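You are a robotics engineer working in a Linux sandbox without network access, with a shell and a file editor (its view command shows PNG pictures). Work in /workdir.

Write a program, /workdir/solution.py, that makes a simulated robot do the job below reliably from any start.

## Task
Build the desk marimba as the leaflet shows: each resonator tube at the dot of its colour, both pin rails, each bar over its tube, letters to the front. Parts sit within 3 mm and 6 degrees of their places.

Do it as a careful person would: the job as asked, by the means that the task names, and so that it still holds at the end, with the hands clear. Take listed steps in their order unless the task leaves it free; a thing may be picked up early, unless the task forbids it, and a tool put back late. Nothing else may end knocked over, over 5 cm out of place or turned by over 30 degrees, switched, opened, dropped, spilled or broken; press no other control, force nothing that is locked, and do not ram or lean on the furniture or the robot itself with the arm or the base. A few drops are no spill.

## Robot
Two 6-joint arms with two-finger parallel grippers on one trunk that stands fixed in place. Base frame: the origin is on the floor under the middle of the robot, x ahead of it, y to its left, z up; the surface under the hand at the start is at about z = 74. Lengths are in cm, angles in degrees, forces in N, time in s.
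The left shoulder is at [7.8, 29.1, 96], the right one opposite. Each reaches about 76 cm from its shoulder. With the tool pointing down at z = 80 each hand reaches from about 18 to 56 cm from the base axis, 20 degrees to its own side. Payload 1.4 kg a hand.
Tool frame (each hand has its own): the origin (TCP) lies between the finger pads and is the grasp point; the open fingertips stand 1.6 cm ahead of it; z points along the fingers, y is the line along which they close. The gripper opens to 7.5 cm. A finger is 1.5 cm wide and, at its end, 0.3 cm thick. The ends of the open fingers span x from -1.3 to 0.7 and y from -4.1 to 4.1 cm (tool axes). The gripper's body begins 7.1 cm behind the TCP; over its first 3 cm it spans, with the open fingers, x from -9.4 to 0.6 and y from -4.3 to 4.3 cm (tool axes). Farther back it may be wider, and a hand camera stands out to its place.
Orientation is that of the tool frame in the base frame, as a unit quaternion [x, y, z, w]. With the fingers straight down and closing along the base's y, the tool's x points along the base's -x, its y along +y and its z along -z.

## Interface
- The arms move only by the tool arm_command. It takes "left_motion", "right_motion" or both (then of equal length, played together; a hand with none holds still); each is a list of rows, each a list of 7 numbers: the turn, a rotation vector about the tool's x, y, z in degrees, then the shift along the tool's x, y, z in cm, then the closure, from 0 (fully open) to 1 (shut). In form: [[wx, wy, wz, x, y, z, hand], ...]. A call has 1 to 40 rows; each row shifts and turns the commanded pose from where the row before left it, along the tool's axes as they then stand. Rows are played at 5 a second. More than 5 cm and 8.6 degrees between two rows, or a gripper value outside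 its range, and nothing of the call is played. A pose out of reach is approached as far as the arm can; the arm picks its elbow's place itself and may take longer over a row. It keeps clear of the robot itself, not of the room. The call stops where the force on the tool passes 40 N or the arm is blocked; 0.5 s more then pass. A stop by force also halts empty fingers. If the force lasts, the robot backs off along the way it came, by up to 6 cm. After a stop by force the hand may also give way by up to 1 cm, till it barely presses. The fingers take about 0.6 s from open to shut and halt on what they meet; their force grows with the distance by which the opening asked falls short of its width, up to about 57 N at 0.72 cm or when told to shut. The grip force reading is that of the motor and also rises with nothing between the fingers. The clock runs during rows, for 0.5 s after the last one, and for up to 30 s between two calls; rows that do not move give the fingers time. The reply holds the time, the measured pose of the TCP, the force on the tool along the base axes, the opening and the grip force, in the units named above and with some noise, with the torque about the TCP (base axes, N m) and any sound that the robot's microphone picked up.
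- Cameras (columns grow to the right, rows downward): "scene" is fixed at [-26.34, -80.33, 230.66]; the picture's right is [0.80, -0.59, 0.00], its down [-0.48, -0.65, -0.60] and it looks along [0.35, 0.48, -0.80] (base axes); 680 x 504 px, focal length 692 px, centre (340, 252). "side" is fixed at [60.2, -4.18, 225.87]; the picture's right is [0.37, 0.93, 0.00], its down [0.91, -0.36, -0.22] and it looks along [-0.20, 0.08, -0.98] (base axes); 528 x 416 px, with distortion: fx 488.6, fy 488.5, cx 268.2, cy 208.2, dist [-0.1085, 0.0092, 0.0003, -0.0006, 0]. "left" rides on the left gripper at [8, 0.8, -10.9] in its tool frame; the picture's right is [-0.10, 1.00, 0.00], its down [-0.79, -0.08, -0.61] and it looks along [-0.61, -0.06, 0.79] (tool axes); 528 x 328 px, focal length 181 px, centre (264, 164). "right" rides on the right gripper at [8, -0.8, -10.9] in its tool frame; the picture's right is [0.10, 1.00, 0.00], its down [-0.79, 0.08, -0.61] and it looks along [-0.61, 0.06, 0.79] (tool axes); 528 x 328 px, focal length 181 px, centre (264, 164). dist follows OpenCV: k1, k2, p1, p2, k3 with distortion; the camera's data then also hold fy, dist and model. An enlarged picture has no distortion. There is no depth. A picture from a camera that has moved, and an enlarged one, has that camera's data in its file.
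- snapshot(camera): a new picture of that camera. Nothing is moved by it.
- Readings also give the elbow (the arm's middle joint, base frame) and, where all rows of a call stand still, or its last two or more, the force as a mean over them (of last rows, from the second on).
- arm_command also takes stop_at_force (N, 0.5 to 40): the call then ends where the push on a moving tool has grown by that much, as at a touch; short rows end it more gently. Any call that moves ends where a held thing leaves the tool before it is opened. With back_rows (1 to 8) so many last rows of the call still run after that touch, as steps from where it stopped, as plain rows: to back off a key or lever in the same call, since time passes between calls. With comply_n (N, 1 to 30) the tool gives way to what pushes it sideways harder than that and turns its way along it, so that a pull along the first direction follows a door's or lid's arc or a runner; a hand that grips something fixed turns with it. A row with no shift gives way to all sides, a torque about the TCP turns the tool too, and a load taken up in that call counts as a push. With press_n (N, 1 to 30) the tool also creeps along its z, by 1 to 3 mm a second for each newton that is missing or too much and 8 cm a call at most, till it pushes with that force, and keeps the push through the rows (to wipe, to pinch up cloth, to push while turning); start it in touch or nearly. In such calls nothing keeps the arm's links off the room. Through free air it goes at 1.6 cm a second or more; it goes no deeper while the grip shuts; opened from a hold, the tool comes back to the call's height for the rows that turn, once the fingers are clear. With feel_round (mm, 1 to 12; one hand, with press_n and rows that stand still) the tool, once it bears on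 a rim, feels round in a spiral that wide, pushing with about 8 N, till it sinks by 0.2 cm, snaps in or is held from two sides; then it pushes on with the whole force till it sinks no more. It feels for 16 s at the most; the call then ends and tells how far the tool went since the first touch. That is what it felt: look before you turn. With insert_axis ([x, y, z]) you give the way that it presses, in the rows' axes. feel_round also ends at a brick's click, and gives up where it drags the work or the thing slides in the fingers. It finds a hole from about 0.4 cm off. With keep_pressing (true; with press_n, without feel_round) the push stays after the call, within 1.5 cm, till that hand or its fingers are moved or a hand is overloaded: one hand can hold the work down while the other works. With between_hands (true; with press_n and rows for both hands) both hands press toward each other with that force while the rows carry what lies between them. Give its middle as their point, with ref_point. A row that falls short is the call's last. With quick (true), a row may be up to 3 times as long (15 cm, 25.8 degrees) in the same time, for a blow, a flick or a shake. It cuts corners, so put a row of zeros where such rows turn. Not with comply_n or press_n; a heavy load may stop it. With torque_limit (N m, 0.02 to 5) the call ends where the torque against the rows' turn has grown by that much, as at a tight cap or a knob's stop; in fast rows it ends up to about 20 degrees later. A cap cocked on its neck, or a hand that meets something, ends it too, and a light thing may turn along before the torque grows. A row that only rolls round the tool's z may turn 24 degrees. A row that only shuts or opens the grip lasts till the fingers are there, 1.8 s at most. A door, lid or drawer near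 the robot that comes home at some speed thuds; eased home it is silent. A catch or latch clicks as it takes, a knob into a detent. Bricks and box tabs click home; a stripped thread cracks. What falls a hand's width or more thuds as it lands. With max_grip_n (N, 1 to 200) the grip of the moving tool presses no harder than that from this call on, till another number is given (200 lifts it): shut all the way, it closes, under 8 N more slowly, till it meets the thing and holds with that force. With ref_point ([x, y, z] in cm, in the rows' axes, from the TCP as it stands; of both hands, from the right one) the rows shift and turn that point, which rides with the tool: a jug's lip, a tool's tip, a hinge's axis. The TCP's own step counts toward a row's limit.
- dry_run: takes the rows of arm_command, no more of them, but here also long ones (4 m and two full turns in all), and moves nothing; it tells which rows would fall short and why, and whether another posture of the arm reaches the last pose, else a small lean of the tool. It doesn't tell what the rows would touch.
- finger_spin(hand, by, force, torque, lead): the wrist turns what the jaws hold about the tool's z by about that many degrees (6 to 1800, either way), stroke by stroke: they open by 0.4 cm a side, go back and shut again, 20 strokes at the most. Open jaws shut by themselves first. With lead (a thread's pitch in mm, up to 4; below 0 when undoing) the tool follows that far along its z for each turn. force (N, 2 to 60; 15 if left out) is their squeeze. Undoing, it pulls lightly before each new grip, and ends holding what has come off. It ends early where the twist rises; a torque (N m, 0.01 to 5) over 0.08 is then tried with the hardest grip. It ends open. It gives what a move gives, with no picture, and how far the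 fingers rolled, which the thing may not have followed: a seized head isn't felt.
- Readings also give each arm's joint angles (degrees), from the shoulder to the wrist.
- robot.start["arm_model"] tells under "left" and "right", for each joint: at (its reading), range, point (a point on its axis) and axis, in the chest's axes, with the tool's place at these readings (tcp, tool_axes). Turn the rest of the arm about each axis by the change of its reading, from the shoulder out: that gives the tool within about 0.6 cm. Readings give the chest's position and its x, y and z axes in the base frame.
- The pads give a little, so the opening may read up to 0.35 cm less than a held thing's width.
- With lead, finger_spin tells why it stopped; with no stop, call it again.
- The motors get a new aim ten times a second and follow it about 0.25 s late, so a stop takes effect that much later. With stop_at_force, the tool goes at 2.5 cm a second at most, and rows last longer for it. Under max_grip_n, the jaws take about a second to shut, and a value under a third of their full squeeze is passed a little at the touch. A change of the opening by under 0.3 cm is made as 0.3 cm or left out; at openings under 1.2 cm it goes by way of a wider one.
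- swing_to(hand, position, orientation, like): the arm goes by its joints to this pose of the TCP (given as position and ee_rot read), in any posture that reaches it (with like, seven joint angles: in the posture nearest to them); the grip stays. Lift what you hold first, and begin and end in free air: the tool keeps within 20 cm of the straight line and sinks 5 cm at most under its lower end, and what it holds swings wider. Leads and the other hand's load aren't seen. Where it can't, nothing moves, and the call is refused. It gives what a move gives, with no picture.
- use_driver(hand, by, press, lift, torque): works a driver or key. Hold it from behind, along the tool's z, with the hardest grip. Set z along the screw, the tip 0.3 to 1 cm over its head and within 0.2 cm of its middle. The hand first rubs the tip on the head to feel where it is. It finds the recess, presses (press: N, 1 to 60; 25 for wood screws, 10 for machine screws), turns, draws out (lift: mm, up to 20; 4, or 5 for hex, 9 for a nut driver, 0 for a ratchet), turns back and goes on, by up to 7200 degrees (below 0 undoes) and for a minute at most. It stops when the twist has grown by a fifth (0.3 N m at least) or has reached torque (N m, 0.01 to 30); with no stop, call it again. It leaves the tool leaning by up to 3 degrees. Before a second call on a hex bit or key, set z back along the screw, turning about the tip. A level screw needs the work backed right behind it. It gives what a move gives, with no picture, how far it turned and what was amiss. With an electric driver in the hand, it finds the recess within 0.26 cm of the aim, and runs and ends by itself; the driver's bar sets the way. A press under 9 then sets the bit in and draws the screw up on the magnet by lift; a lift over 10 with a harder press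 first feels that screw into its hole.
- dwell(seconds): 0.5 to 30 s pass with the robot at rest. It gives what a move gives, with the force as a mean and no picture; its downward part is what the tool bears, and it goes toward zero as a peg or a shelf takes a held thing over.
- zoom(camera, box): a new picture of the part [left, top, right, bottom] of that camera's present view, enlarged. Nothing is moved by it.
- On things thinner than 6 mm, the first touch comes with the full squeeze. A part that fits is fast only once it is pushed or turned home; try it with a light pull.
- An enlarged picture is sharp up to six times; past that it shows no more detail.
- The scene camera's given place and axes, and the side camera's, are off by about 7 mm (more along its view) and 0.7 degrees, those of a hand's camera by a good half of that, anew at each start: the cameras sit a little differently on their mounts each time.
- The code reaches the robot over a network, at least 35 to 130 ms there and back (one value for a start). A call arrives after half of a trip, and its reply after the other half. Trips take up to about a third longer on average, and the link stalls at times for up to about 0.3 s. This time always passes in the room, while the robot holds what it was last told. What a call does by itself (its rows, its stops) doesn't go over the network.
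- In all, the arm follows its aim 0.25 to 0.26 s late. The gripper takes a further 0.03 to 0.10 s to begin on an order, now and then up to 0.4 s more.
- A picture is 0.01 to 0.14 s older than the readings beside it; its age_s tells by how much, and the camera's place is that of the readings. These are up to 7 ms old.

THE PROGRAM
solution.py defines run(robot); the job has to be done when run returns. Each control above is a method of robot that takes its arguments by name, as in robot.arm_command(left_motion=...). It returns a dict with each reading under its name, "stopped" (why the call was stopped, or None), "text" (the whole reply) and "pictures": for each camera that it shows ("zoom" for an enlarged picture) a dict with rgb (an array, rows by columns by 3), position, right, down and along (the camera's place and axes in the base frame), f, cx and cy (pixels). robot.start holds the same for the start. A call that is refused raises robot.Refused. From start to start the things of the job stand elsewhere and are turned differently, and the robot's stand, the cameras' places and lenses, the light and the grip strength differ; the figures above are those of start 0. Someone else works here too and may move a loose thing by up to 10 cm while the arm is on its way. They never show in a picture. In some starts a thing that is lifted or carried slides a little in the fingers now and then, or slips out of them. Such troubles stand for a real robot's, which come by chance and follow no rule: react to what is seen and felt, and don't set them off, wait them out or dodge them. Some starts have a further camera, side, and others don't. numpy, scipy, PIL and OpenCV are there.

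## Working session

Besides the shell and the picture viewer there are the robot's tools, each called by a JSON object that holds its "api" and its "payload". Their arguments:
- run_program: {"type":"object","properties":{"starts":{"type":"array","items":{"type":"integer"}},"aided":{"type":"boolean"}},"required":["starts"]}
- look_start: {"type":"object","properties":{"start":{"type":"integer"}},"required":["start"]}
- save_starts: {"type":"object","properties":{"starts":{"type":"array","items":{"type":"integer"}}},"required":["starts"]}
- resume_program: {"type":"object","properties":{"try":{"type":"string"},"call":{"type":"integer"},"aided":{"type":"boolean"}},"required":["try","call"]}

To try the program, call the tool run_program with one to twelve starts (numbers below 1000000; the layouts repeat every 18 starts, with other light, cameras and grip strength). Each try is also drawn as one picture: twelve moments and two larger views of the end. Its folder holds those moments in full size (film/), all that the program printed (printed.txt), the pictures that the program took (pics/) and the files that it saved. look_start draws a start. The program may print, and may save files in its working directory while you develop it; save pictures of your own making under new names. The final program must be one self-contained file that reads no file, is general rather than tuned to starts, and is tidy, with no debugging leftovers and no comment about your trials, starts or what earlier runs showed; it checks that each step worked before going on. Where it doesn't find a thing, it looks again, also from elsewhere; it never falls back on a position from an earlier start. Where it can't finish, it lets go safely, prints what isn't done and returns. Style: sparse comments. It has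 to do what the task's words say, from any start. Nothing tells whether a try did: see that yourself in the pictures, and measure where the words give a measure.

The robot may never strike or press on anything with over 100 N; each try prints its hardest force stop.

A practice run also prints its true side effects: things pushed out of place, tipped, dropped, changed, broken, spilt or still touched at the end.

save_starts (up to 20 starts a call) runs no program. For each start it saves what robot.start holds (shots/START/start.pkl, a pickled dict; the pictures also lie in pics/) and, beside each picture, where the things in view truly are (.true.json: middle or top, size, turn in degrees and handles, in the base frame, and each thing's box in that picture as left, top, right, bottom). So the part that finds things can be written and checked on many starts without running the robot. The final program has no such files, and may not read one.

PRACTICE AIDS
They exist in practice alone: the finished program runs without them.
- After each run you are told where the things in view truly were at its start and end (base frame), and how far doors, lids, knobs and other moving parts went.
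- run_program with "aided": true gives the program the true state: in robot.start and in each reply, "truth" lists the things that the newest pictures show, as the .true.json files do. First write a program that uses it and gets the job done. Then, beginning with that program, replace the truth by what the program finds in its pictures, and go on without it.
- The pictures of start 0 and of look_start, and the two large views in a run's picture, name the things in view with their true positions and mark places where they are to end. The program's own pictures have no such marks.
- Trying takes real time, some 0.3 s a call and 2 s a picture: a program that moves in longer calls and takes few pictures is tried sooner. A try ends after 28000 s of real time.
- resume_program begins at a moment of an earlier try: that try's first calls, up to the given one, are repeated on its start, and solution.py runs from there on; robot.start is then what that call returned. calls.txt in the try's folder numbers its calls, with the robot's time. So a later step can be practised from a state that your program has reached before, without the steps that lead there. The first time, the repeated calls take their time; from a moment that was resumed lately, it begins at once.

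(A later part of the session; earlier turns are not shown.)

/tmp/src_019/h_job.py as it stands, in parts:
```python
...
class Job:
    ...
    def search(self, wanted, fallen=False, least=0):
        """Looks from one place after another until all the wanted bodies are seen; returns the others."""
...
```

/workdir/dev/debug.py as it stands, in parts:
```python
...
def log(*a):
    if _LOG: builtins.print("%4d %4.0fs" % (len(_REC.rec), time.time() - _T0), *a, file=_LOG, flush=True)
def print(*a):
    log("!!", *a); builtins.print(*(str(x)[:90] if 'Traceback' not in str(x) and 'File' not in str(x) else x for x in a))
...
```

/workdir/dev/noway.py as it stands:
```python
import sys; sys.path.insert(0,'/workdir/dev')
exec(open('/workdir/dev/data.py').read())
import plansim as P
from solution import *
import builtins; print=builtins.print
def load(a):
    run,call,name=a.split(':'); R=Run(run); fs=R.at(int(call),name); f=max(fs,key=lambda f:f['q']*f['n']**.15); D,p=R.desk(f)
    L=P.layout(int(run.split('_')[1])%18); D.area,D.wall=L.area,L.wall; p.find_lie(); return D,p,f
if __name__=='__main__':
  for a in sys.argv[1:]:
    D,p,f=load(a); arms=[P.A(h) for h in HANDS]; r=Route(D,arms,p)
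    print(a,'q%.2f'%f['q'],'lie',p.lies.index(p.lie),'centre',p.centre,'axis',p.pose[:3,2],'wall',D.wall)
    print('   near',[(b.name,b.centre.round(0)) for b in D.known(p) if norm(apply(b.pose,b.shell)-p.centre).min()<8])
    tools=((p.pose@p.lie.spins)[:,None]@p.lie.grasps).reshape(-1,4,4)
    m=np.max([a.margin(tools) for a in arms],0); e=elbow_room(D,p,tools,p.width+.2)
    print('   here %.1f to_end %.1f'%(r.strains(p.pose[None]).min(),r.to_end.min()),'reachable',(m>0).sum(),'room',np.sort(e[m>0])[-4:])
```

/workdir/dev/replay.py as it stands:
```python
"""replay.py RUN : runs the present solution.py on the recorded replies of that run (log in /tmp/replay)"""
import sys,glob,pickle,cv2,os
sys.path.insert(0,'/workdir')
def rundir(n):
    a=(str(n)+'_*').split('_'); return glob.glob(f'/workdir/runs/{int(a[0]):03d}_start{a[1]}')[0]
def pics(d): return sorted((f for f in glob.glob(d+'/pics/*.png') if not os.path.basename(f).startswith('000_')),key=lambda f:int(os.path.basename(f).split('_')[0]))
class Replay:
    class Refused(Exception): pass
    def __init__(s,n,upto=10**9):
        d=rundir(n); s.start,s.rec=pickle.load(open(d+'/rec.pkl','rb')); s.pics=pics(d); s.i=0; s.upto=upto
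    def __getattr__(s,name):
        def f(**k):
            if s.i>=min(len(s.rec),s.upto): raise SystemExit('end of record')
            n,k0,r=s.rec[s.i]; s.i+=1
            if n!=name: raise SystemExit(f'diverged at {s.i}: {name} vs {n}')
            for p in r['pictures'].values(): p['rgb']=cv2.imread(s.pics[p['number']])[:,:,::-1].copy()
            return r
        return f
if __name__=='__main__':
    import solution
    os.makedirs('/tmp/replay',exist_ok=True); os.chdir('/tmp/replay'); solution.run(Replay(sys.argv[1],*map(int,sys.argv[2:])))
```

{"api": "run_program", "payload": {"starts": [20,23,31,32,33,35,26,30,36,43,45,52], "aided": true}}

```text
start 20: the program ran to its end; ended at 969 s after 686 calls; force stops 0; side effects: none; picture: runs/019_start20/film.png
truly, at the start (base frame, cm): marimba frame middle [47.3, -4.7, 78.9], turned -90.0 degrees; resonator tube middle [30.7, 31.5, 77.7], turned -95.0 degrees; tone bar middle [56.5, -36.2, 74.7], turned -93.0 degrees; resonator tube middle [28.0, -30.2, 77.2], turned -76.0 degrees; tone bar middle [51.7, 25.0, 74.7], turned -94.0 degrees; resonator tube middle [38.5, 18.0, 76.8], turned -84.0 degrees; tone bar middle [49.3, 31.7, 74.7], turned -90.0 degrees; resonator tube middle [39.3, -55.1, 76.6], turned -58.0 degrees; tone bar middle [59.6, -50.7, 74.7], turned -89.0 degrees; resonator tube middle [30.5, 37.3, 76.3], turned -60.0 degrees; tone bar middle [51.5, -28.1, 74.7], turned -98.0 degrees; resonator tube middle [34.6, -32.8, 76.0], turned -109.0 degrees; tone bar middle [47.1, 39.6, 74.7], turned -109.0 degrees; resonator tube middle [29.6, 21.7, 75.7], turned -94.0 degrees; tone bar middle [54.1, 19.1, 74.7], turned -90.0 degrees; resonator tube middle [34.2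, -41.2, 75.6], turned -96.0 degrees
truly, at the end (base frame, cm): marimba frame middle [47.3, -4.7, 78.9], turned -90.0 degrees; resonator tube middle [47.2, 9.7, 79.1], turned -163.0 degrees; tone bar middle [47.1, 9.8, 84.4], turned -89.0 degrees; resonator tube middle [47.1, 5.4, 79.6], turned 46.0 degrees; tone bar middle [47.2, 5.7, 84.4], turned -90.0 degrees; resonator tube middle [47.3, 1.5, 80.0], turned -114.0 degrees; tone bar middle [47.3, 1.6, 84.4], turned -90.0 degrees; resonator tube middle [47.3, -2.7, 80.1], turned 60.0 degrees; tone bar middle [47.2, -2.5, 84.4], turned -90.0 degrees; resonator tube middle [47.3, -6.7, 80.5], turned -165.0 degrees; tone bar middle [47.4, -6.6, 84.4], turned -90.0 degrees; resonator tube middle [47.3, -10.9, 80.8], turned -22.0 degrees; tone bar middle [47.3, -10.7, 84.4], turned -90.0 degrees; resonator tube middle [47.3, -15.0, 81.0], turned -82.0 degrees; tone bar middle [47.3, -14.8, 84.4], turned -90.0 degrees; resonator tube middle [47.4, -19.2, 81.2], turned -3.0 degrees
blue bar: the blue bar slipped out
The marimba is built.

start 23: the program ran to its end; ended at 1182 s after 770 calls; force stops 0; side effects: none; picture: runs/019_start23/film.png
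truly, at the start (base frame, cm): marimba frame middle [48.3, 10.9, 78.9], turned -96.0 degrees; resonator tube middle [31.4, 45.6, 77.7], turned -111.0 degrees; tone bar middle [48.6, -22.0, 74.7], turned -88.0 degrees; resonator tube middle [32.6, -20.2, 77.2], turned -103.0 degrees; tone bar middle [47.4, 40.2, 74.7], turned -88.0 degrees; resonator tube middle [29.8, 32.9, 76.8], turned -65.0 degrees; tone bar middle [47.5, 46.8, 74.7], turned -86.0 degrees; resonator tube middle [44.1, -38.4, 76.6], turned -113.0 degrees; tone bar middle [61.0, -37.0, 74.7], turned -92.0 degrees; resonator tube middle [34.0, 54.8, 76.3], turned -109.0 degrees; tone bar middle [47.5, -14.6, 74.7], turned 86.0 degrees; resonator tube middle [33.5, -14.5, 76.0], turned -90.0 degrees; tone bar middle [55.6, 56.8, 74.7], turned -97.0 degrees; resonator tube middle [31.0, 39.3, 75.7], turned -83.0 degrees; tone bar middle [49.9, 34.1, 74.7], turned -94.0 degrees; resonator tube middle [30.5, -29.5, 75.6], turned -95.0 degrees
truly, at the end (base frame, cm): marimba frame middle [55.6, 9.7, 78.9], turned -116.0 degrees; resonator tube middle [61.7, 22.7, 79.1], turned 123.0 degrees; tone bar middle [61.7, 22.8, 84.4], turned -115.0 degrees; resonator tube middle [59.9, 18.9, 79.6], turned -111.0 degrees; tone bar middle [59.9, 19.1, 84.4], turned -115.0 degrees; resonator tube middle [58.2, 15.3, 80.0], turned -141.0 degrees; tone bar middle [58.2, 15.5, 84.4], turned -116.0 degrees; resonator tube middle [56.5, 11.7, 80.1], turned -69.0 degrees; tone bar middle [56.4, 11.7, 84.4], turned -116.0 degrees; resonator tube middle [54.6, 7.9, 80.5], turned 123.0 degrees; tone bar middle [54.8, 8.0, 84.4], turned -116.0 degrees; resonator tube middle [53.0, 4.2, 80.8], turned -115.0 degrees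; tone bar middle [53.0, 4.3, 84.4], turned -116.0 degrees; resonator tube middle [51.3, 0.5, 81.0], turned 173.0 degrees; tone bar middle [51.3, 0.6, 84.4], turned -116.0 degrees; resonator tube middle [49.3, -3.3, 81.2], turned -48.0 degrees
yellow bar: the yellow bar slipped out
green bar: the green bar slipped out
green bar: the frame is not where it was
The marimba is built.

start 31: the program ran to its end; ended at 1162 s after 782 calls; force stops 0; side effects: none; picture: runs/019_start31/film.png
truly, at the start (base frame, cm): marimba frame middle [39.8, 9.8, 78.9], turned -94.0 degrees; resonator tube middle [21.0, 47.4, 77.7], turned -89.0 degrees; tone bar middle [44.1, -21.1, 74.7], turned -85.0 degrees; resonator tube middle [27.4, -21.2, 77.2], turned -91.0 degrees; tone bar middle [40.0, 39.0, 74.7], turned -88.0 degrees; resonator tube middle [19.5, 30.5, 76.8], turned -104.0 degrees; tone bar middle [37.5, 46.5, 74.7], turned -94.0 degrees; resonator tube middle [28.0, -38.5, 76.6], turned -112.0 degrees; tone bar middle [47.8, -33.5, 74.7], turned -94.0 degrees; resonator tube middle [18.0, 54.4, 76.3], turned -103.0 degrees; tone bar middle [48.2, -13.8, 74.7], turned -94.0 degrees; resonator tube middle [32.1, -14.5, 76.0], turned -82.0 degrees; tone bar middle [37.4, 55.0, 74.7], turned -73.0 degrees; resonator tube middle [22.5, 37.5, 75.7], turned -76.0 degrees; tone bar middle [39.5, 33.5, 74.7], turned -90.0 degrees; resonator tube middle [20.0, -25.9, 75.6], turned -127.0 degrees
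truly, at the end (base frame, cm): marimba frame middle [39.8, 9.8, 78.9], turned -94.0 degrees; resonator tube middle [40.7, 24.2, 79.1], turned -146.0 degrees; tone bar middle [40.8, 24.3, 84.4], turned -94.0 degrees; resonator tube middle [40.5, 20.0, 79.6], turned -130.0 degrees; tone bar middle [40.4, 20.2, 84.4], turned -94.0 degrees; resonator tube middle [40.3, 16.0, 80.0], turned -180.0 degrees; tone bar middle [40.2, 16.1, 84.4], turned -94.0 degrees; resonator tube middle [39.9, 11.9, 80.1], turned 14.0 degrees; tone bar middle [39.9, 12.0, 84.4], turned -94.0 degrees; resonator tube middle [39.6, 7.8, 80.5], turned 133.0 degrees; tone bar middle [39.6, 7.9, 84.4], turned -94.0 degrees; resonator tube middle [39.4, 3.7, 80.8], turned -36.0 degrees; tone bar middle [39.4, 3.8, 84.4], turned -94.0 degrees; resonator tube middle [39.2, -0.4, 81.0], turned -139.0 degrees; tone bar middle [39.0, -0.3, 84.4], turned -94.0 degrees; resonator tube middle [38.8, -4.4, 81.2], turned -180.0 degrees
red tube: the red tube does not go in
The marimba is built.

start 32: the program ran to its end; ended at 1023 s after 699 calls; force stops 0; side effects: none; picture: runs/019_start32/film.png
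truly, at the start (base frame, cm): marimba frame middle [49.2, 8.9, 78.9], turned -97.0 degrees; resonator tube middle [41.7, 48.1, 77.7], turned -67.0 degrees; tone bar middle [48.4, -21.7, 74.7], turned -87.0 degrees; resonator tube middle [33.6, -21.1, 77.2], turned -102.0 degrees; tone bar middle [52.9, 39.2, 74.7], turned -90.0 degrees; resonator tube middle [32.3, 33.4, 76.8], turned -102.0 degrees; tone bar middle [58.4, 47.0, 74.7], turned -93.0 degrees; resonator tube middle [33.0, -38.3, 76.6], turned -84.0 degrees; tone bar middle [46.8, -38.0, 74.7], turned -115.0 degrees; resonator tube middle [31.8, 51.4, 76.3], turned -66.0 degrees; tone bar middle [49.7, -15.3, 74.7], turned -92.0 degrees; resonator tube middle [31.5, -13.8, 76.0], turned -100.0 degrees; tone bar middle [53.0, 57.4, 74.7], turned -70.0 degrees; resonator tube middle [35.3, 39.8, 75.7], turned -103.0 degrees; tone bar middle [51.0, 32.3, 74.7], turned -96.0 degrees; resonator tube middle [28.6, -29.9, 75.6], turned -89.0 degrees
truly, at the end (base frame, cm): marimba frame middle [49.2, 8.9, 78.9], turned -97.0 degrees; resonator tube middle [50.9, 23.2, 79.1], turned -162.0 degrees; tone bar middle [50.9, 23.3, 84.4], turned -97.0 degrees; resonator tube middle [50.4, 19.1, 79.6], turned -114.0 degrees; tone bar middle [50.5, 19.2, 84.4], turned -96.0 degrees; resonator tube middle [49.9, 15.0, 80.0], turned 140.0 degrees; tone bar middle [49.9, 15.1, 84.4], turned -97.0 degrees; resonator tube middle [49.5, 10.8, 80.1], turned 24.0 degrees; tone bar middle [49.6, 11.1, 84.4], turned -97.0 degrees; resonator tube middle [49.0, 6.9, 80.5], turned 178.0 degrees; tone bar middle [48.9, 7.0, 84.4], turned -97.0 degrees; resonator tube middle [48.5, 2.9, 80.8], turned -110.0 degrees; tone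 bar middle [48.6, 2.9, 84.4], turned -97.0 degrees; resonator tube middle [48.1, -1.3, 81.0], turned 164.0 degrees; tone bar middle [48.1, -1.2, 84.4], turned -97.0 degrees; resonator tube middle [47.5, -5.4, 81.2], turned -63.0 degrees
purple bar: no way to take the purple bar to its place
purple bar: no way to take the purple bar to its place
pink bar: the pink bar is not where it was
The marimba is built.

start 33: the program ran to its end; ended at 1592 s after 986 calls; force stops 0; side effects: none; picture: runs/019_start33/film.png
truly, at the start (base frame, cm): marimba frame middle [50.5, 10.4, 78.9], turned 102.0 degrees; resonator tube middle [36.7, 53.2, 77.7], turned -97.0 degrees; tone bar middle [50.3, -20.7, 74.7], turned -86.0 degrees; resonator tube middle [29.4, -22.0, 77.2], turned -86.0 degrees; tone bar middle [45.2, 40.3, 74.7], turned -94.0 degrees; resonator tube middle [30.8, 33.6, 76.8], turned -105.0 degrees; tone bar middle [44.6, 46.1, 74.7], turned -89.0 degrees; resonator tube middle [29.3, -38.9, 76.6], turned -87.0 degrees; tone bar middle [42.7, -36.1, 74.7], turned -114.0 degrees; resonator tube middle [28.6, 51.3, 76.3], turned -63.0 degrees; tone bar middle [44.5, -12.9, 74.7], turned -92.0 degrees; resonator tube middle [31.6, -15.3, 76.0], turned -87.0 degrees; tone bar middle [50.1, 56.3, 74.7], turned -75.0 degrees; resonator tube middle [24.2, 35.8, 75.7], turned -112.0 degrees; tone bar middle [44.5, 33.5, 74.7], turned -90.0 degrees; resonator tube middle [23.9, -22.5, 75.6], turned -90.0 degrees
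truly, at the end (base frame, cm): marimba frame middle [50.6, 10.4, 78.9], turned 103.0 degrees; resonator tube middle [53.7, -3.6, 79.1], turned -164.0 degrees; tone bar middle [53.7, -3.7, 84.4], turned 103.0 degrees; resonator tube middle [52.9, 0.3, 79.6], turned -86.0 degrees; tone bar middle [53.0, 0.3, 84.4], turned 103.0 degrees; resonator tube middle [52.0, 4.4, 80.0], turned 152.0 degrees; tone bar middle [52.0, 4.2, 84.4], turned 103.0 degrees; resonator tube middle [50.9, 8.5, 80.1], turned 0.0 degrees; tone bar middle [51.1, 8.5, 84.4], turned 103.0 degrees; resonator tube middle [50.1, 12.5, 80.5], turned -176.0 degrees; tone bar middle [50.2, 12.3, 84.4], turned 103.0 degrees; resonator tube middle [49.2, 16.4, 80.8], turned -80.0 degrees; tone bar middle [49.4, 16.3, 84.4], turned 103.0 degrees; resonator tube middle [48.4, 20.5, 81.0], turned 110.0 degrees; tone bar middle [48.4, 20.3, 84.4], turned 103.0 degrees; resonator tube middle [47.4, 24.4, 81.2], turned -113.0 degrees
green tube: the green tube slipped out
pink tube: the pink tube slipped out
red bar: the red bar is not where it was
yellow bar: the yellow bar slipped out
yellow bar: the yellow bar slipped out
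The marimba is built.

start 35: the program ran to its end; ended at 1008 s after 707 calls; force stops 0; side effects: none; picture: runs/019_start35/film.png
truly, at the start (base frame, cm): marimba frame middle [48.8, -5.3, 78.9], turned -92.0 degrees; resonator tube middle [30.4, 31.7, 77.7], turned -93.0 degrees; tone bar middle [48.6, -35.4, 74.7], turned -96.0 degrees; resonator tube middle [33.3, -36.3, 77.2], turned -53.0 degrees; tone bar middle [53.4, 24.2, 74.7], turned -88.0 degrees; resonator tube middle [35.5, 18.4, 76.8], turned -67.0 degrees; tone bar middle [50.2, 31.2, 74.7], turned -92.0 degrees; resonator tube middle [39.7, -54.3, 76.6], turned -77.0 degrees; tone bar middle [57.4, -51.5, 74.7], turned -106.0 degrees; resonator tube middle [35.7, 39.6, 76.3], turned -69.0 degrees; tone bar middle [50.0, -27.7, 74.7], turned -91.0 degrees; resonator tube middle [36.9, -27.3, 76.0], turned -88.0 degrees; tone bar middle [56.1, 41.0, 74.7], turned -64.0 degrees; resonator tube middle [27.5, 23.2, 75.7], turned -91.0 degrees; tone bar middle [49.6, 17.3, 74.7], turned -93.0 degrees; resonator tube middle [34.8, -42.4, 75.6], turned -91.0 degrees
truly, at the end (base frame, cm): marimba frame middle [48.8, -5.3, 78.9], turned -92.0 degrees; resonator tube middle [49.1, 9.2, 79.1], turned -167.0 degrees; tone bar middle [49.2, 9.2, 84.4], turned -92.0 degrees; resonator tube middle [49.1, 4.9, 79.6], turned 26.0 degrees; tone bar middle [49.1, 5.1, 84.4], turned -92.0 degrees; resonator tube middle [48.9, 0.9, 80.0], turned -109.0 degrees; tone bar middle [49.0, 1.0, 84.4], turned -92.0 degrees; resonator tube middle [48.8, -3.3, 80.1], turned 18.0 degrees; tone bar middle [48.8, -3.1, 84.4], turned -92.0 degrees; resonator tube middle [48.8, -7.4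, 80.5], turned -144.0 degrees; tone bar middle [48.8, -7.2, 84.4], turned -92.0 degrees; resonator tube middle [48.5, -11.5, 80.8], turned -36.0 degrees; tone bar middle [48.6, -11.3, 84.4], turned -92.0 degrees; resonator tube middle [48.5, -15.6, 81.0], turned -89.0 degrees; tone bar middle [48.5, -15.4, 84.4], turned -92.0 degrees; resonator tube middle [48.4, -19.7, 81.2], turned 11.0 degrees
pink bar: the pink bar slipped out
The marimba is built.

start 26: the program ran to its end; ended at 1121 s after 798 calls; force stops 0; side effects: none; picture: runs/019_start26/film.png
truly, at the start (base frame, cm): marimba frame middle [47.2, 15.8, 78.9], turned -98.0 degrees; resonator tube middle [34.9, 58.1, 77.7], turned -112.0 degrees; tone bar middle [45.6, -16.3, 74.7], turned -92.0 degrees; resonator tube middle [26.8, -15.7, 77.2], turned -102.0 degrees; tone bar middle [54.4, 43.7, 74.7], turned -89.0 degrees; resonator tube middle [25.2, 38.0, 76.8], turned -63.0 degrees; tone bar middle [46.4, 51.9, 74.7], turned -87.0 degrees; resonator tube middle [31.4, -32.7, 76.6], turned -68.0 degrees; tone bar middle [48.3, -28.0, 74.7], turned -87.0 degrees; resonator tube middle [27.8, 56.5, 76.3], turned -81.0 degrees; tone bar middle [47.8, -8.3, 74.7], turned -100.0 degrees; resonator tube middle [22.6, -7.4, 76.0], turned -91.0 degrees; tone bar middle [47.7, 59.5, 74.7], turned -103.0 degrees; resonator tube middle [32.4, 47.6, 75.7], turned -56.0 degrees; tone bar middle [44.5, 38.5, 74.7], turned -90.0 degrees; resonator tube middle [24.1, -24.6, 75.6], turned -74.0 degrees
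truly, at the end (base frame, cm): marimba frame middle [47.2, 15.8, 78.9], turned -98.0 degrees; resonator tube middle [49.2, 30.0, 79.1], turned -96.0 degrees; tone bar middle [49.3, 30.2, 84.4], turned -98.0 degrees; resonator tube middle [48.7, 26.1, 79.6], turned -109.0 degrees; tone bar middle [48.7, 26.1, 84.4], turned -98.0 degrees; resonator tube middle [48.0, 22.0, 80.0], turned -130.0 degrees; tone bar middle [48.0, 22.1, 84.4], turned -98.0 degrees; resonator tube middle [47.4, 18.0, 80.1], turned -18.0 degrees; tone bar middle [47.4, 18.0, 84.4], turned -98.0 degrees; resonator tube middle [46.8, 14.0, 80.5], turned 158.0 degrees; tone bar middle [46.8, 14.0, 84.4], turned -98.0 degrees; resonator tube middle [46.3, 9.9, 80.8], turned -123.0 degrees; tone bar middle [46.3, 9.9, 84.4], turned -98.0 degrees; resonator tube middle [45.8, 5.6, 81.0], turned -146.0 degrees; tone bar middle [45.8, 5.8, 84.4], turned -98.0 degrees; resonator tube middle [45.1, 1.6, 81.2], turned -98.0 degrees
rear rail: the place of the rear rail is out of reach
The marimba is built.

start 30: the program ran to its end; ended at 647 s after 412 calls; force stops 0; side effects: none; picture: runs/019_start30/film.png
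truly, at the start (base frame, cm): marimba frame middle [47.9, -0.7, 78.9], turned -87.0 degrees; resonator tube middle [23.9, 36.3, 77.7], turned -86.0 degrees; tone bar middle [45.5, -31.1, 74.7], turned -85.0 degrees; resonator tube middle [23.0, -22.6, 77.2], turned -80.0 degrees; tone bar middle [44.3, 29.7, 74.7], turned -93.0 degrees; resonator tube middle [30.0, 22.8, 76.8], turned -70.0 degrees; tone bar middle [42.7, 35.8, 74.7], turned -91.0 degrees; resonator tube middle [33.4, -44.5, 76.6], turned -70.0 degrees; tone bar middle [47.6, -45.3, 74.7], turned -103.0 degrees; resonator tube middle [32.3, 42.2, 76.3], turned -79.0 degrees; tone bar middle [50.0, -23.3, 74.7], turned -89.0 degrees; resonator tube middle [35.4, -20.7, 76.0], turned -106.0 degrees; tone bar middle [45.9, 43.7, 74.7], turned -86.0 degrees; resonator tube middle [26.7, 29.5, 75.7], turned -114.0 degrees; tone bar middle [48.6, 23.8, 74.7], turned -93.0 degrees; resonator tube middle [30.4, -38.0, 75.6], turned -83.0 degrees
truly, at the end (base frame, cm): marimba frame middle [47.9, -0.7, 78.9], turned -87.0 degrees; resonator tube middle [47.2, 13.8, 79.1], turned -132.0 degrees; tone bar middle [45.5, -31.1, 74.7], turned -85.0 degrees; resonator tube middle [34.2, -29.1, 75.7], turned -72.0 degrees; tone bar middle [44.3, 29.7, 74.7], turned -93.0 degrees; resonator tube middle [47.6, 5.5, 80.0], turned -56.0 degrees; tone bar middle [42.7, 35.8, 74.7], turned -91.0 degrees; resonator tube middle [47.7, 1.2, 80.1], turned 18.0 degrees; tone bar middle [47.6, -45.3, 74.7], turned -103.0 degrees; resonator tube middle [48.1, -2.7, 80.5], turned -164.0 degrees; tone bar middle [50.0, -23.3, 74.7], turned -89.0 degrees; resonator tube middle [48.3, -6.9, 80.8], turned -67.0 degrees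; tone bar middle [45.9, 43.7, 74.7], turned -86.0 degrees; resonator tube middle [48.5, -10.9, 81.0], turned 148.0 degrees; tone bar middle [48.6, 23.8, 74.7], turned -93.0 degrees; resonator tube middle [48.6, -15.1, 81.2], turned 14.0 degrees
red tube: the red tube has shifted in the fingers
orange tube: the orange tube slipped out
orange tube: no way to take the orange tube to its place
purple tube: the purple tube slipped out
orange tube: no way to take the orange tube to its place
orange tube: no way to take the orange tube to its place
Stopped: a step of the leaflet could not be finished
Not in place: orange tube, rear rail, front rail, red bar, orange bar, yellow bar, green b

start 36: the program ran to its end; ended at 1412 s after 848 calls; force stops 0; side effects: none; picture: runs/019_start36/film.png
truly, at the start (base frame, cm): marimba frame middle [44.8, 10.1, 78.9], turned 86.0 degrees; resonator tube middle [17.8, 45.5, 77.7], turned -97.0 degrees; tone bar middle [39.0, -20.8, 74.7], turned -90.0 degrees; resonator tube middle [32.1, -14.3, 77.2], turned -78.0 degrees; tone bar middle [38.1, 40.0, 74.7], turned -89.0 degrees; resonator tube middle [23.5, 33.5, 76.8], turned -90.0 degrees; tone bar middle [42.7, 45.8, 74.7], turned -88.0 degrees; resonator tube middle [30.9, -30.7, 76.6], turned -103.0 degrees; tone bar middle [39.7, -38.0, 74.7], turned -97.0 degrees; resonator tube middle [21.6, 53.2, 76.3], turned -123.0 degrees; tone bar middle [45.3, -14.0, 74.7], turned -84.0 degrees; resonator tube middle [20.8, -16.0, 76.0], turned -78.0 degrees; tone bar middle [43.2, 55.6, 74.7], turned -77.0 degrees; resonator tube middle [25.9, 45.8, 75.7], turned -69.0 degrees; tone bar middle [35.2, 34.6, 74.7], turned -90.0 degrees; resonator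 tube middle [19.5, -24.7, 75.6], turned -95.0 degrees
truly, at the end (base frame, cm): marimba frame middle [44.8, 10.1, 78.9], turned 86.0 degrees; resonator tube middle [43.9, -4.1, 79.1], turned 108.0 degrees; tone bar middle [43.8, -4.3, 84.4], turned 86.0 degrees; resonator tube middle [44.2, 0.0, 79.6], turned -91.0 degrees; tone bar middle [44.2, -0.2, 84.4], turned 86.0 degrees; resonator tube middle [44.5, 4.1, 80.0], turned -138.0 degrees; tone bar middle [44.5, 3.8, 84.4], turned 86.0 degrees; resonator tube middle [44.7, 8.0, 80.1], turned 0.0 degrees; tone bar middle [44.7, 7.9, 84.4], turned 86.0 degrees; resonator tube middle [44.9, 12.2, 80.5], turned 99.0 degrees; tone bar middle [44.9, 12.0, 84.4], turned 86.0 degrees; resonator tube middle [45.3, 16.3, 80.8], turned 176.0 degrees; tone bar middle [45.2, 16.1, 84.4], turned 86.0 degrees; resonator tube middle [45.5, 20.3, 81.0], turned -79.0 degrees; tone bar middle [45.5, 20.2, 84.4], turned 86.0 degrees; resonator tube middle [45.8, 24.5, 81.2], turned -66.0 degrees
purple bar: the purple bar is not where it was
The marimba is built.

start 43: the program ran to its end; ended at 1054 s after 706 calls; force stops 0; side effects: none; picture: runs/019_start43/film.png
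truly, at the start (base frame, cm): marimba frame middle [37.7, 1.0, 78.9], turned -90.0 degrees; resonator tube middle [23.0, 37.0, 77.7], turned -105.0 degrees; tone bar middle [47.7, -30.3, 74.7], turned -95.0 degrees; resonator tube middle [29.6, -30.0, 77.2], turned -83.0 degrees; tone bar middle [45.9, 28.9, 74.7], turned -91.0 degrees; resonator tube middle [22.2, 23.5, 76.8], turned -102.0 degrees; tone bar middle [38.8, 35.4, 74.7], turned -88.0 degrees; resonator tube middle [22.3, -44.4, 76.6], turned -77.0 degrees; tone bar middle [36.6, -44.2, 74.7], turned -99.0 degrees; resonator tube middle [19.3, 45.9, 76.3], turned -60.0 degrees; tone bar middle [36.7, -22.9, 74.7], turned -89.0 degrees; resonator tube middle [18.5, -24.2, 76.0], turned -95.0 degrees; tone bar middle [41.1, 46.4, 74.7], turned -122.0 degrees; resonator tube middle [24.6, 30.2, 75.7], turned -125.0 degrees; tone bar middle [38.6, 23.3, 74.7], turned -91.0 degrees; resonator tube middle [21.1, -38.1, 75.6], turned -65.0 degrees
truly, at the end (base frame, cm): marimba frame middle [37.7, 1.0, 78.9], turned -90.0 degrees; resonator tube middle [37.5, 15.4, 79.1], turned -151.0 degrees; tone bar middle [37.4, 15.4, 84.4], turned -90.0 degrees; resonator tube middle [37.6, 11.3, 79.6], turned -52.0 degrees; tone bar middle [37.7, 11.3, 84.4], turned -90.0 degrees; resonator tube middle [37.5, 7.1, 80.0], turned 160.0 degrees; tone bar middle [37.7, 7.2, 84.4], turned -90.0 degrees; resonator tube middle [37.6, 3.0, 80.1], turned 69.0 degrees; tone bar middle [37.6, 3.1, 84.4], turned -90.0 degrees; resonator tube middle [37.7, -1.0, 80.5], turned 165.0 degrees; tone bar middle [37.6, -1.0, 84.4], turned -90.0 degrees; resonator tube middle [37.8, -5.2, 80.8], turned -151.0 degrees; tone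 bar middle [37.7, -5.1, 84.4], turned -90.0 degrees; resonator tube middle [37.6, -9.2, 81.0], turned -103.0 degrees; tone bar middle [37.8, -9.1, 84.4], turned -90.0 degrees; resonator tube middle [37.7, -13.5, 81.2], turned 75.0 degrees
pink tube: the pink tube slipped out
front rail: the front rail is not where it was
front rail: the front rail slipped out
The marimba is built.

start 45: the program ran to its end; ended at 1110 s after 787 calls; force stops 0; side effects: none; picture: runs/019_start45/film.png
truly, at the start (base frame, cm): marimba frame middle [47.8, -1.9, 78.9], turned -91.0 degrees; resonator tube middle [23.8, 36.2, 77.7], turned -101.0 degrees; tone bar middle [45.5, -30.1, 74.7], turned -91.0 degrees; resonator tube middle [23.1, -33.2, 77.2], turned -82.0 degrees; tone bar middle [52.2, 29.7, 74.7], turned -83.0 degrees; resonator tube middle [30.3, 23.7, 76.8], turned -91.0 degrees; tone bar middle [44.2, 36.5, 74.7], turned -89.0 degrees; resonator tube middle [38.9, -45.2, 76.6], turned -97.0 degrees; tone bar middle [55.1, -47.3, 74.7], turned -113.0 degrees; resonator tube middle [30.1, 35.6, 76.3], turned -113.0 degrees; tone bar middle [45.6, -24.4, 74.7], turned -87.0 degrees; resonator tube middle [32.0, -22.2, 76.0], turned -86.0 degrees; tone bar middle [44.8, 45.6, 74.7], turned -76.0 degrees; resonator tube middle [23.0, 25.4, 75.7], turned -96.0 degrees; tone bar middle [47.3, 22.0, 74.7], turned -84.0 degrees; resonator tube middle [24.8, -39.6, 75.6], turned -113.0 degrees
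truly, at the end (base frame, cm): marimba frame middle [47.8, -1.9, 78.9], turned -91.0 degrees; resonator tube middle [48.1, 12.6, 79.1], turned -145.0 degrees; tone bar middle [48.0, 12.6, 84.4], turned -92.0 degrees; resonator tube middle [48.1, 8.4, 79.6], turned 66.0 degrees; tone bar middle [48.1, 8.5, 84.4], turned -92.0 degrees; resonator tube middle [48.0, 4.3, 80.0], turned -111.0 degrees; tone bar middle [47.9, 4.4, 84.4], turned -92.0 degrees; resonator tube middle [47.7, 0.1, 80.1], turned -16.0 degrees; tone bar middle [47.9, 0.2, 84.4], turned -93.0 degrees; resonator tube middle [47.8, -3.9, 80.5], turned 132.0 degrees; tone bar middle [47.6, -3.8, 84.4], turned -92.0 degrees; resonator tube middle [47.6, -8.1, 80.8], turned -19.0 degrees; tone bar middle [47.6, -7.9, 84.4], turned -92.0 degrees; resonator tube middle [47.6, -12.2, 81.0], turned -59.0 degrees; tone bar middle [47.4, -12.0, 84.4], turned -92.0 degrees; resonator tube middle [47.3, -16.3, 81.2], turned 29.0 degrees
The marimba is built.

start 52: the program ran to its end; ended at 924 s after 656 calls; force stops 0; side effects: none; picture: runs/019_start52/film.png
truly, at the start (base frame, cm): marimba frame middle [43.2, 16.1, 78.9], turned -84.0 degrees; resonator tube middle [27.1, 52.5, 77.7], turned -94.0 degrees; tone bar middle [46.0, -16.5, 74.7], turned -88.0 degrees; resonator tube middle [29.6, -7.8, 77.2], turned -74.0 degrees; tone bar middle [38.7, 44.2, 74.7], turned -88.0 degrees; resonator tube middle [20.1, 36.8, 76.8], turned -115.0 degrees; tone bar middle [44.7, 50.2, 74.7], turned -85.0 degrees; resonator tube middle [23.6, -29.8, 76.6], turned -71.0 degrees; tone bar middle [42.2, -31.6, 74.7], turned -97.0 degrees; resonator tube middle [22.5, 59.3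, 76.3], turned -124.0 degrees; tone bar middle [44.8, -8.7, 74.7], turned -92.0 degrees; resonator tube middle [22.8, -9.8, 76.0], turned -66.0 degrees; tone bar middle [36.3, 62.6, 74.7], turned -107.0 degrees; resonator tube middle [23.1, 45.0, 75.7], turned -102.0 degrees; tone bar middle [39.5, 38.5, 74.7], turned -90.0 degrees; resonator tube middle [28.4, -20.9, 75.6], turned -100.0 degrees
truly, at the end (base frame, cm): marimba frame middle [43.2, 16.1, 78.9], turned -84.0 degrees; resonator tube middle [41.6, 30.4, 79.1], turned 171.0 degrees; tone bar middle [41.7, 30.5, 84.4], turned -84.0 degrees; resonator tube middle [42.2, 26.4, 79.6], turned -66.0 degrees; tone bar middle [42.2, 26.4, 84.4], turned -84.0 degrees; resonator tube middle [42.6, 22.3, 80.0], turned -167.0 degrees; tone bar middle [42.6, 22.3, 84.4], turned -84.0 degrees; resonator tube middle [43.1, 18.2, 80.1], turned 4.0 degrees; tone bar middle [43.0, 18.2, 84.4], turned -84.0 degrees; resonator tube middle [43.5, 14.2, 80.5], turned 112.0 degrees; tone bar middle [43.4, 14.2, 84.4], turned -84.0 degrees; resonator tube middle [44.0, 10.0, 80.8], turned -71.0 degrees; tone bar middle [43.9, 10.0, 84.4], turned -85.0 degrees; resonator tube middle [44.3, 5.8, 81.0], turned 127.0 degrees; tone bar middle [44.3, 6.0, 84.4], turned -84.0 degrees; resonator tube middle [44.7, 1.7, 81.2], turned -85.0 degrees
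The marimba is built.
```

```bash
cd /workdir; dev/lg 19_30 0 2000 170 '!!|TEXT|plan (red|orange)'; python3 dev/noway.py "19_30:405:orange tube"; python3 dev/ov.py 19_30 2 1.3 405:orange:0 405:orange:2
```

```text
51 plan red tube 0 left (23.7 37.9 81.5 y-16 t20 r0) total 1.9 here .7 end 1.2
75 !! red tube: the red tube has shifted in the fingers
91 plan red tube 0 left (35.0 -.4 81.6 y-45 t10 r0) total 1.0 here .3 end .7
146 plan orange tube 0 right (24.1 -23.2 80.6 y96 t34 r0) total 4.8 here 2.0 end 2.8
159 TEXT heard: thud
159 TEXT stopped in row 6 (right hand): the held thing left the tool; the commanded pose is now the measured one
159 !! orange tube: the orange tube slipped out
166 !! orange tube: no way to take the orange tube to its place
299 TEXT stopped in row 5 (left hand): the held thing left the tool; the commanded pose is now the measured one
299 !! purple tube: the purple tube slipped out
397 !! orange tube: no way to take the orange tube to its place
406 !! orange tube: no way to take the orange tube to its place
411 !! Stopped: a step of the leaflet could not be finished
412 !! Not in place: orange tube, rear rail, front rail, red bar, orange bar, yellow bar, green bar, teal bar, blue bar, purple bar, pink bar
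19_30:405:orange tube q0.94 lie 1 centre [ 35.48 -29.16  74.99] axis [0.96 0.29 0.04] wall 59.3
   near [('red bar', array([ 46., -32.,  75.])), ('teal bar', array([ 51., -24.,  75.]))]
   here inf to_end 1.4 reachable 11 room [0. 0. 0. 0.]
```

View /tmp/a.png

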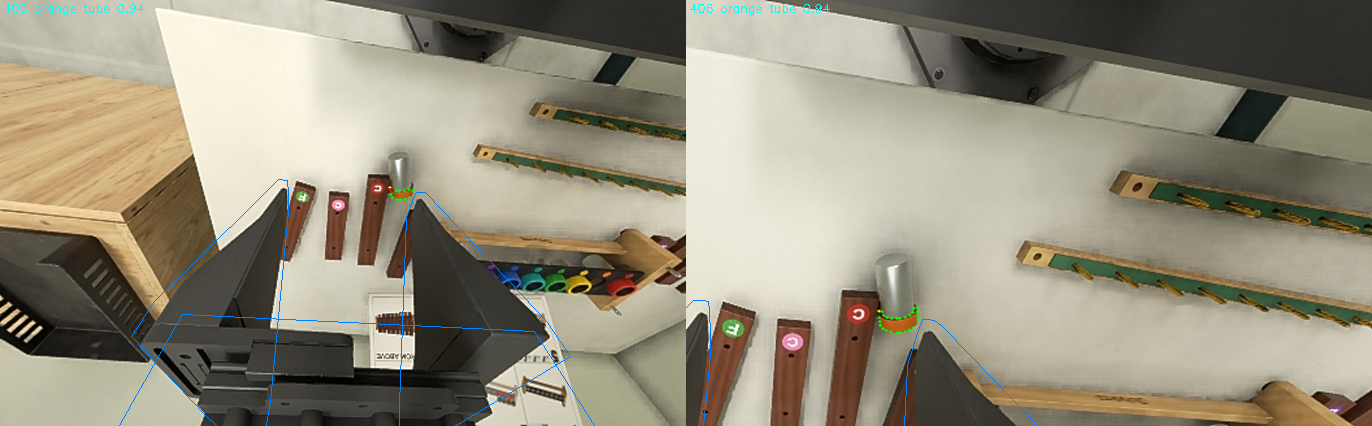

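```bash
cd /workdir; tail -8 dev/drops.py; for r in 15 18 19; do python3 dev/drops.py $r 2 | cut -c1-210; done
```

```text
        for i in range(c,min(c+14,len(rec))):
            out=[(t['centre'],t['yaw'],t['tilt']) for t in rec[i][2].get('truth') or [] if same(name,t)]
            if out and i>c+1: break
        after=[]
        for l2 in L[j+1:]:
            if re.search(' plan |!!|=====',l2): after.append(re.sub(r'^ *(\d+) +\d+s',r'\1',l2).replace(name,'').replace('  ',' ').split('(')[0][:45])
            if '=====' in l2 or len(after)>int(sys.argv[2]): break
        print(d.split('/')[-1][-2:],c,name,'DROP' if any('DROP' in x for x in L[j-4:j]) else 'real',out,'|'.join(after))
t0 119 orange tube real [] 127 ===== seated
t0 247 teal tube real [] 254 !! : no way to take the to its place|254 ===== FAILED
12 425 rear rail real [] 442 !! : no way to take the to its place|442 ===== FAILED
t8 714 pink bar real [] 721 plan left |739 !! : the frame is out of sight|754 plan left 
t8 838 pink bar real [] 840 ===== FAILED
21 391 red bar real [([44.5, -15.9, 74.7], -90.0, 0)] 398 plan 0 right |416 plan 0 left |441 ===== seated
29 462 rear rail real [] 469 plan 1 left |493 plan 0 left |512 plan 0 right 
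29 666 orange bar real [([41.3, 30.3, 74.7], -89.0, 0)] 673 plan 0 left |702 ===== seated
30 613 yellow bar real [([43.1, 35.7, 74.7], -88.0, 0)] 620 plan 0 left |648 ===== seated
30 760 teal bar real [([49.6, -20.9, 74.7], -88.0, 0)] 762 ===== FAILED
30 900 teal bar real [([53.0, -28.0, 74.7], 65.0, 180)] 911 plan 1 right |922 !! : the cannot be taken anywhere as it i|937 plan 1 right 
30 992 teal bar real [([46.8, -24.0, 74.7], 82.0, 180)] 999 plan 1 right |1012 !! : the right arm fell short|1029 plan 1 left 
34 165 green tube real [([29.4, -24.3, 75.7], 133.0, 85)] 176 !! : no way to take the to its place|176 ===== FAILED
34 592 green bar real [([29.7, 6.2, 74.7], -27.0, 0)] 599 plan 0 left |622 ===== seated
34 694 purple bar real [([39.8, 38.8, 74.7], -90.0, 0)] 701 plan 0 left |726 ===== seated
34 738 pink bar real [] 745 plan 0 right |768 ===== seated
20 575 blue bar real [([47.7, 37.5, 74.7], -121.0, 0)] 582 plan 0 left |608 ===== seated
23 505 yellow bar real [([48.6, 47.3, 74.7], -86.0, 0)] 512 plan 0 left |539 ===== seated
23 575 green bar real [([32.3, 11.6, 74.7], -35.0, 0)] 582 plan 0 left |596 !! : the frame is not where it was|611 plan 0 left 
30 159 orange tube real [([34.2, -29.1, 75.7], -72.0, 87)] 166 !! : no way to take the to its place|166 ===== FAILED
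30 299 purple tube real [([30.6, 32.3, 75.7], -72.0, 82)] 306 plan 1 left |333 plan 0 right |362 ===== seated
33 178 green tube real [([35.2, -39.7, 76.6], -90.0, 0)] 185 plan 0 right |206 plan 0 left |234 ===== seated
33 333 pink tube real [([25.1, -13.3, 75.7], -98.0, 80)] 340 plan 1 right |358 plan 1 right |381 plan 0 left 
33 613 yellow bar real [([42.4, 42.2, 74.7], -101.0, 0)] 620 plan 0 left |638 plan 0 left |647 !! : the slipped out
33 647 yellow bar real [([33.4, 13.5, 74.7], 150.0, 0)] 654 plan 0 right |678 ===== seated
35 669 pink bar real [] 676 plan 0 right |701 ===== seated
43 308 pink tube real [([23.8, -38.4, 75.6], -59.0, 0)] 315 plan 0 right |345 ===== seated
43 434 front rail real [] 441 plan 0 left |475 ===== seated
```

```bash
cd /workdir; dev/lg 19_30 68 76 150 'grip|offsets|!!|BLOCK'; echo; dev/lg 19_31 50 175 150 'plan|offsets|!!|BLOCK|=====' | head -48; python3 dev/ov.py 19_30 2 1.3 73:red 75:red
```

```text
71 grip .69/83 [-.13 .04 -.] [-.01 -.03 .01]
71 offsets .78/579 [-.05 -.03 .51] [-.27 -.11 -.2] [.1 -.4 .4]
73 grip .23/80 [-1.6 .07 -.] [. .03 .01]
73 grip .75/92 [-8.22 .13 -.02] [-.01 -1. .16]
73 offsets .79/570 [-.29 -.31 -.15] [-6.97 -.13 .11] [1.2 -1. 6.]
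75 grip .10/79 [.79 .03 .] [. -.1 -.25]
75 grip .44/55 [-7.89 -.66 .09] [-.05 -.02 -.03]
75 !! red tube: the red tube has shifted in the fingers

51 ===== red tube
51 plan red tube 0 left (21.1 47.7 81.6 y57 t10 r0) total .8 here .3 end .5
67 offsets .80/431 [.12 -.2 1.64] [-.66 -.12 -1.17] [-1. .4 .5]
71 offsets .80/429 [.05 .04 .4] [-.2 . .08] [.5 -.1 1.]
73 offsets .75/419 [.05 -.08 -.2] [-.83 -.16 .09] [1.1 -1. 15.5]
73 BLOCKED
78 offsets .78/402 [-.13 -.15 .06] [-.52 -.48 -.2] [-2.3 .5 .]
80 offsets .81/417 [-.11 -.05 .25] [-.06 .21 .11] [-2.2 1.3 .5]
84 offsets .77/418 [.06 -.07 .39] [-.17 -.2 .14] [.2 1. 1.7]
88 offsets .79/419 [.06 -.01 .27] [-.1 -.15 -.14] [-.8 .2 1.]
90 offsets .83/382 [.13 -.09 -.21] [-.55 .07 .34] [.8 . 14.8]
90 BLOCKED
94 offsets .80/420 [.05 .01 .17] [-.68 -.14 -.54] [. .5 .5]
96 offsets .75/426 [.49 .29 -.45] [-.85 -.01 .15] [.6 -.3 14.1]
96 BLOCKED
100 offsets .75/359 [-.25 -.21 .1] [-1.19 -.02 -.2] [-.2 . .9]
104 offsets .74/373 [-.06 -.1 .27] [-.24 .02 -.18] [-.9 -1. 1.4]
106 offsets .74/371 [-.05 -.32 -.39] [-.71 -.32 .2] [-1. -.1 11.2]
106 BLOCKED
110 offsets .74/378 [-.15 .01 .34] [-.58 -.19 -.15] [.1 .4 .7]
112 offsets .76/378 [-.1 .07 .29] [-.18 -.03 -.02] [-.7 .6 1.5]
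114 offsets .75/377 [.03 -.02 -.4] [-.78 -.3 .27] [. . 10.4]
114 BLOCKED
119 offsets .78/391 [-. .02 .35] [-.26 .15 .25] [1.3 .1 2.3]
122 offsets .78/395 [. -.13 .4] [-.14 -.09 .2] [-.4 -.9 2.1]
126 offsets .82/395 [.06 -.25 .34] [-.35 -.16 .01] [-.2 -.9 -.1]
130 offsets .75/394 [.04 -.03 .32] [-.25 .08 -.12] [-1.2 .2 .2]
132 offsets .81/389 [.02 -.25 -.3] [-.73 -.17 .06] [-.5 -.3 11.]
132 BLOCKED
133 !! red tube: the red tube does not go in
148 plan red tube 0 left (22.2 47.7 81.6 y0 t10 r0) total 1.0 here .5 end .5
163 offsets .81/438 [-.13 -.24 1.3] [-1.07 -.73 -.64] [.2 -.6 -.4]
167 offsets .78/434 [-.08 .03 .23] [-.43 -.3 .09] [-1.3 . 1.1]
171 offsets .79/436 [-.07 -. .26] [.03 -.07 -.09] [.5 . .3]
173 offsets .81/420 [-.06 .07 -.62] [.14 .03 -.1] [.3 .2 -1.]
175 offsets .79/419 [-.04 .06 -2.27] [.16 -.06 -.13] [-.2 .4 .2]
```

View /tmp/a.png

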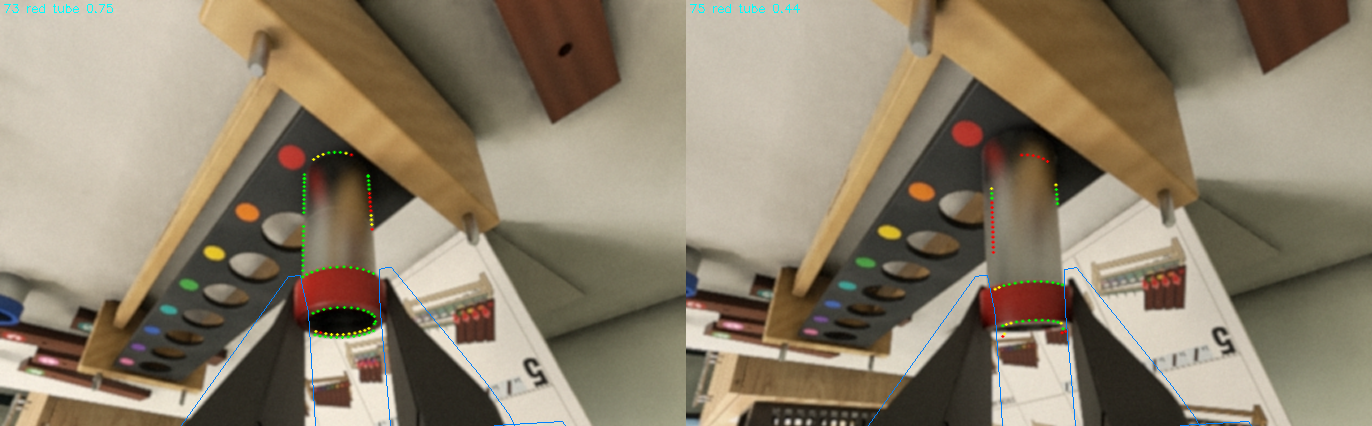

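```bash
cd /workdir; cat > dev/entries.py <<'E'
import sys,re,glob,numpy as np,collections
np.set_printoptions(precision=2,suppress=True,linewidth=200)
rows=[]
for run in sys.argv[1:]:
  for d in sorted(glob.glob(f'/workdir/runs/{int(run):03d}_start*')):
    L=open(d+'/log.txt').read().splitlines(); name=None; prev=None
    for i,l in enumerate(L):
        if (m:=re.search(r'plan (\w+ \w+) \d (\w+)',l)): name,hand=m[1],m[2]; prev=None
        if (m:=re.search(r'travel \w+ \(.* y(-?\d+) t(-?\d+)',l)): yaw,tilt=int(m[1]),int(m[2])
        if (m:=re.search(r'map frame \(.*? y(-?\d+)',l)): fy=int(m[1])
        if ' offsets ' in l:
            v=[np.array(x.split(),float) for x in re.findall(r'\[([^\]]*)\]',l)]; feet=np.array(v[:-2]); 
            blocked=i+1<len(L) and 'BLOCKED' in L[i+1]
            call=int(l.split()[0])
            if prev is not None and prev[1][:,2].max()>0 and (blocked or feet[:,2].max()<-.25):
                a=np.radians(fy-yaw); R=np.array([[np.cos(a),-np.sin(a)],[np.sin(a),np.cos(a)]])
                rows.append((name,hand,d[-11:],call,blocked,R@prev[1].mean(0)[:2],R@feet.mean(0)[:2],tilt,feet[:,2].max(),v[-1][2]))
            prev=None if blocked else (call,feet)
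for kind in ('red tube','orange tube','yellow tube','green tube','teal tube','blue tube','purple tube','pink tube','rail','bar'):
    r=[x for x in rows if kind in x[0]]; ok=[x for x in r if not x[4]]; bad=[x for x in r if x[4]]
    f=lambda X,k:np.array([x[k] for x in X]).reshape(-1,2)
    print(kind,len(r),'blocked',len(bad),'| ok before',f(ok,5).mean(0),'after',f(ok,6).mean(0),f(ok,6).std(0),'| bad before',f(bad,5).mean(0) if bad else '','after',np.median(f(bad,6),0) if bad else '')
print(collections.Counter((x[2],x[0]) for x in rows if x[4]).most_common(12))
E
python3 dev/entries.py 18 19
```

```text
red tube 40 blocked 15 | ok before [-0.01 -0.01] after [0.01 0.01] [0.05 0.04] | bad before [0.02 0.  ] after [ 0.   -0.03]
orange tube 24 blocked 1 | ok before [-0.02 -0.01] after [ 0. -0.] [0.06 0.05] | bad before [ 0.02 -0.03] after [-0.12 -0.17]
yellow tube 24 blocked 0 | ok before [-0.02 -0.01] after [-0.01 -0.02] [0.06 0.04] | bad before  after 
green tube 31 blocked 6 | ok before [-0.    0.01] after [0.04 0.02] [0.17 0.05] | bad before [-0.04 -0.03] after [ 0.1  -0.03]
teal tube 27 blocked 3 | ok before [-0.01  0.02] after [0.   0.01] [0.06 0.04] | bad before [-0.03  0.01] after [-0.05 -0.03]
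blue tube 32 blocked 6 | ok before [-0.02  0.01] after [0.04 0.02] [0.14 0.05] | bad before [ 0.   -0.01] after [-0.1   0.07]
purple tube 25 blocked 2 | ok before [-0.01 -0.01] after [-0. -0.] [0.05 0.04] | bad before [-0.01 -0.03] after [-0.08  0.06]
pink tube 28 blocked 3 | ok before [-0. -0.] after [-0.01  0.01] [0.05 0.06] | bad before [-0.02 -0.  ] after [-0.03 -0.03]
rail 48 blocked 2 | ok before [-0.01 -0.01] after [-0.05 -0.01] [0.03 0.03] | bad before [-0.22 -0.15] after [-0.25 -0.12]
bar 183 blocked 0 | ok before [-0.   -0.01] after [ 0.03 -0.  ] [0.05 0.05] | bad before  after 
[(('019_start31', 'red tube'), 6), (('019_start45', 'red tube'), 4), (('018_start24', 'green tube'), 3), (('019_start31', 'blue tube'), 3), (('018_start34', 'green tube'), 2), (('019_start23', 'teal tube'), 2), (('018_start18', 'blue tube'), 1), (('018_start19', 'purple tube'), 1), (('018_start22', 'red tube'), 1), (('018_start24', 'teal tube'), 1), (('018_start24', 'blue tube'), 1), (('018_start25', 'red tube'), 1)]
```

```bash
cd /workdir; dev/lg 19_32 0 2000 170 '!!|plan (purple|pink) bar'; dev/lg 19_32 590 690 600 'observe.*purple bar' | sed -E 's/\| (frame|[a-z]+ rail|[a-z]+ tube)[^|]*//g' | cut -c1-160 | tail -8;  dev/lg 19_26 0 2000 170 '!!|plan rear|dest' | grep -A3 -B1 'plan rear'
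```

```text
605 !! purple bar: no way to take the purple bar to its place
610 plan purple bar 0 left (50.8 31.8 76.0 y-10 t20 r0) total 6.6 here 2.7 end 3.9
612 !! purple bar: no way to take the purple bar to its place
616 plan purple bar 0 left (50.9 32.0 76.0 y-10 t20 r-0) total 10.7 here 6.7 end 4.0
640 plan pink bar 0 left (48.7 32.7 75.9 y-9 t27 r0) total 7.7 here 2.9 end 4.8
644 !! pink bar: the pink bar is not where it was
666 plan pink bar 0 right (46.3 -29.0 76.0 y-5 t20 r-0) total 4.5 here .6 end 4.0
699 !! The marimba is built.
610 observe left level [.13 .22 .17] | pink bar .85/126 [-.27 -.94 -.24] | purple bar .97/231 [.21 -.59 -.18]
612 observe left level [.02 .16 -.] | purple bar .83/58 [-.23 -.55 -.16] 
616 observe left level [.29 -.26 .1] | pink bar .98/121 [-.22 .52 -.26] | purple bar .98/212 [.18 -.47 -.14]
618 observe left level [-.14 .11 .01] | purple bar 1.00/61 [.3 -.6 -.17] | pink bar .62/30 [.23 -.62 -.21]
620 observe left level [-.15 -.26 -.11] | purple bar 1.00/39 [.27 -.08 -.14] | pink bar 1.00/43 [.31 -.59 -.07] 
622 observe left level [.14 -.3 -.11] | purple bar 1.00/71 [.31 .78 -.07] | pink bar 1.00/68 [.07 -.43 -.04]
336 destination direct -.9 best 1.1
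370 plan rear rail 0 left (30.3 13.3 77.9 y1 t10 r0) total 5.6 here .4 end 5.2
381 destination direct 2.1 best .6
415 !! rear rail: the place of the rear rail is out of reach
430 plan rear rail 0 left (32.0 19.1 77.8 y0 t20 r0) total 1.7 here 1.1 end .6
443 destination direct -1.4 best .6
485 destination direct -1.6 best .3
527 destination direct inf best .3
```

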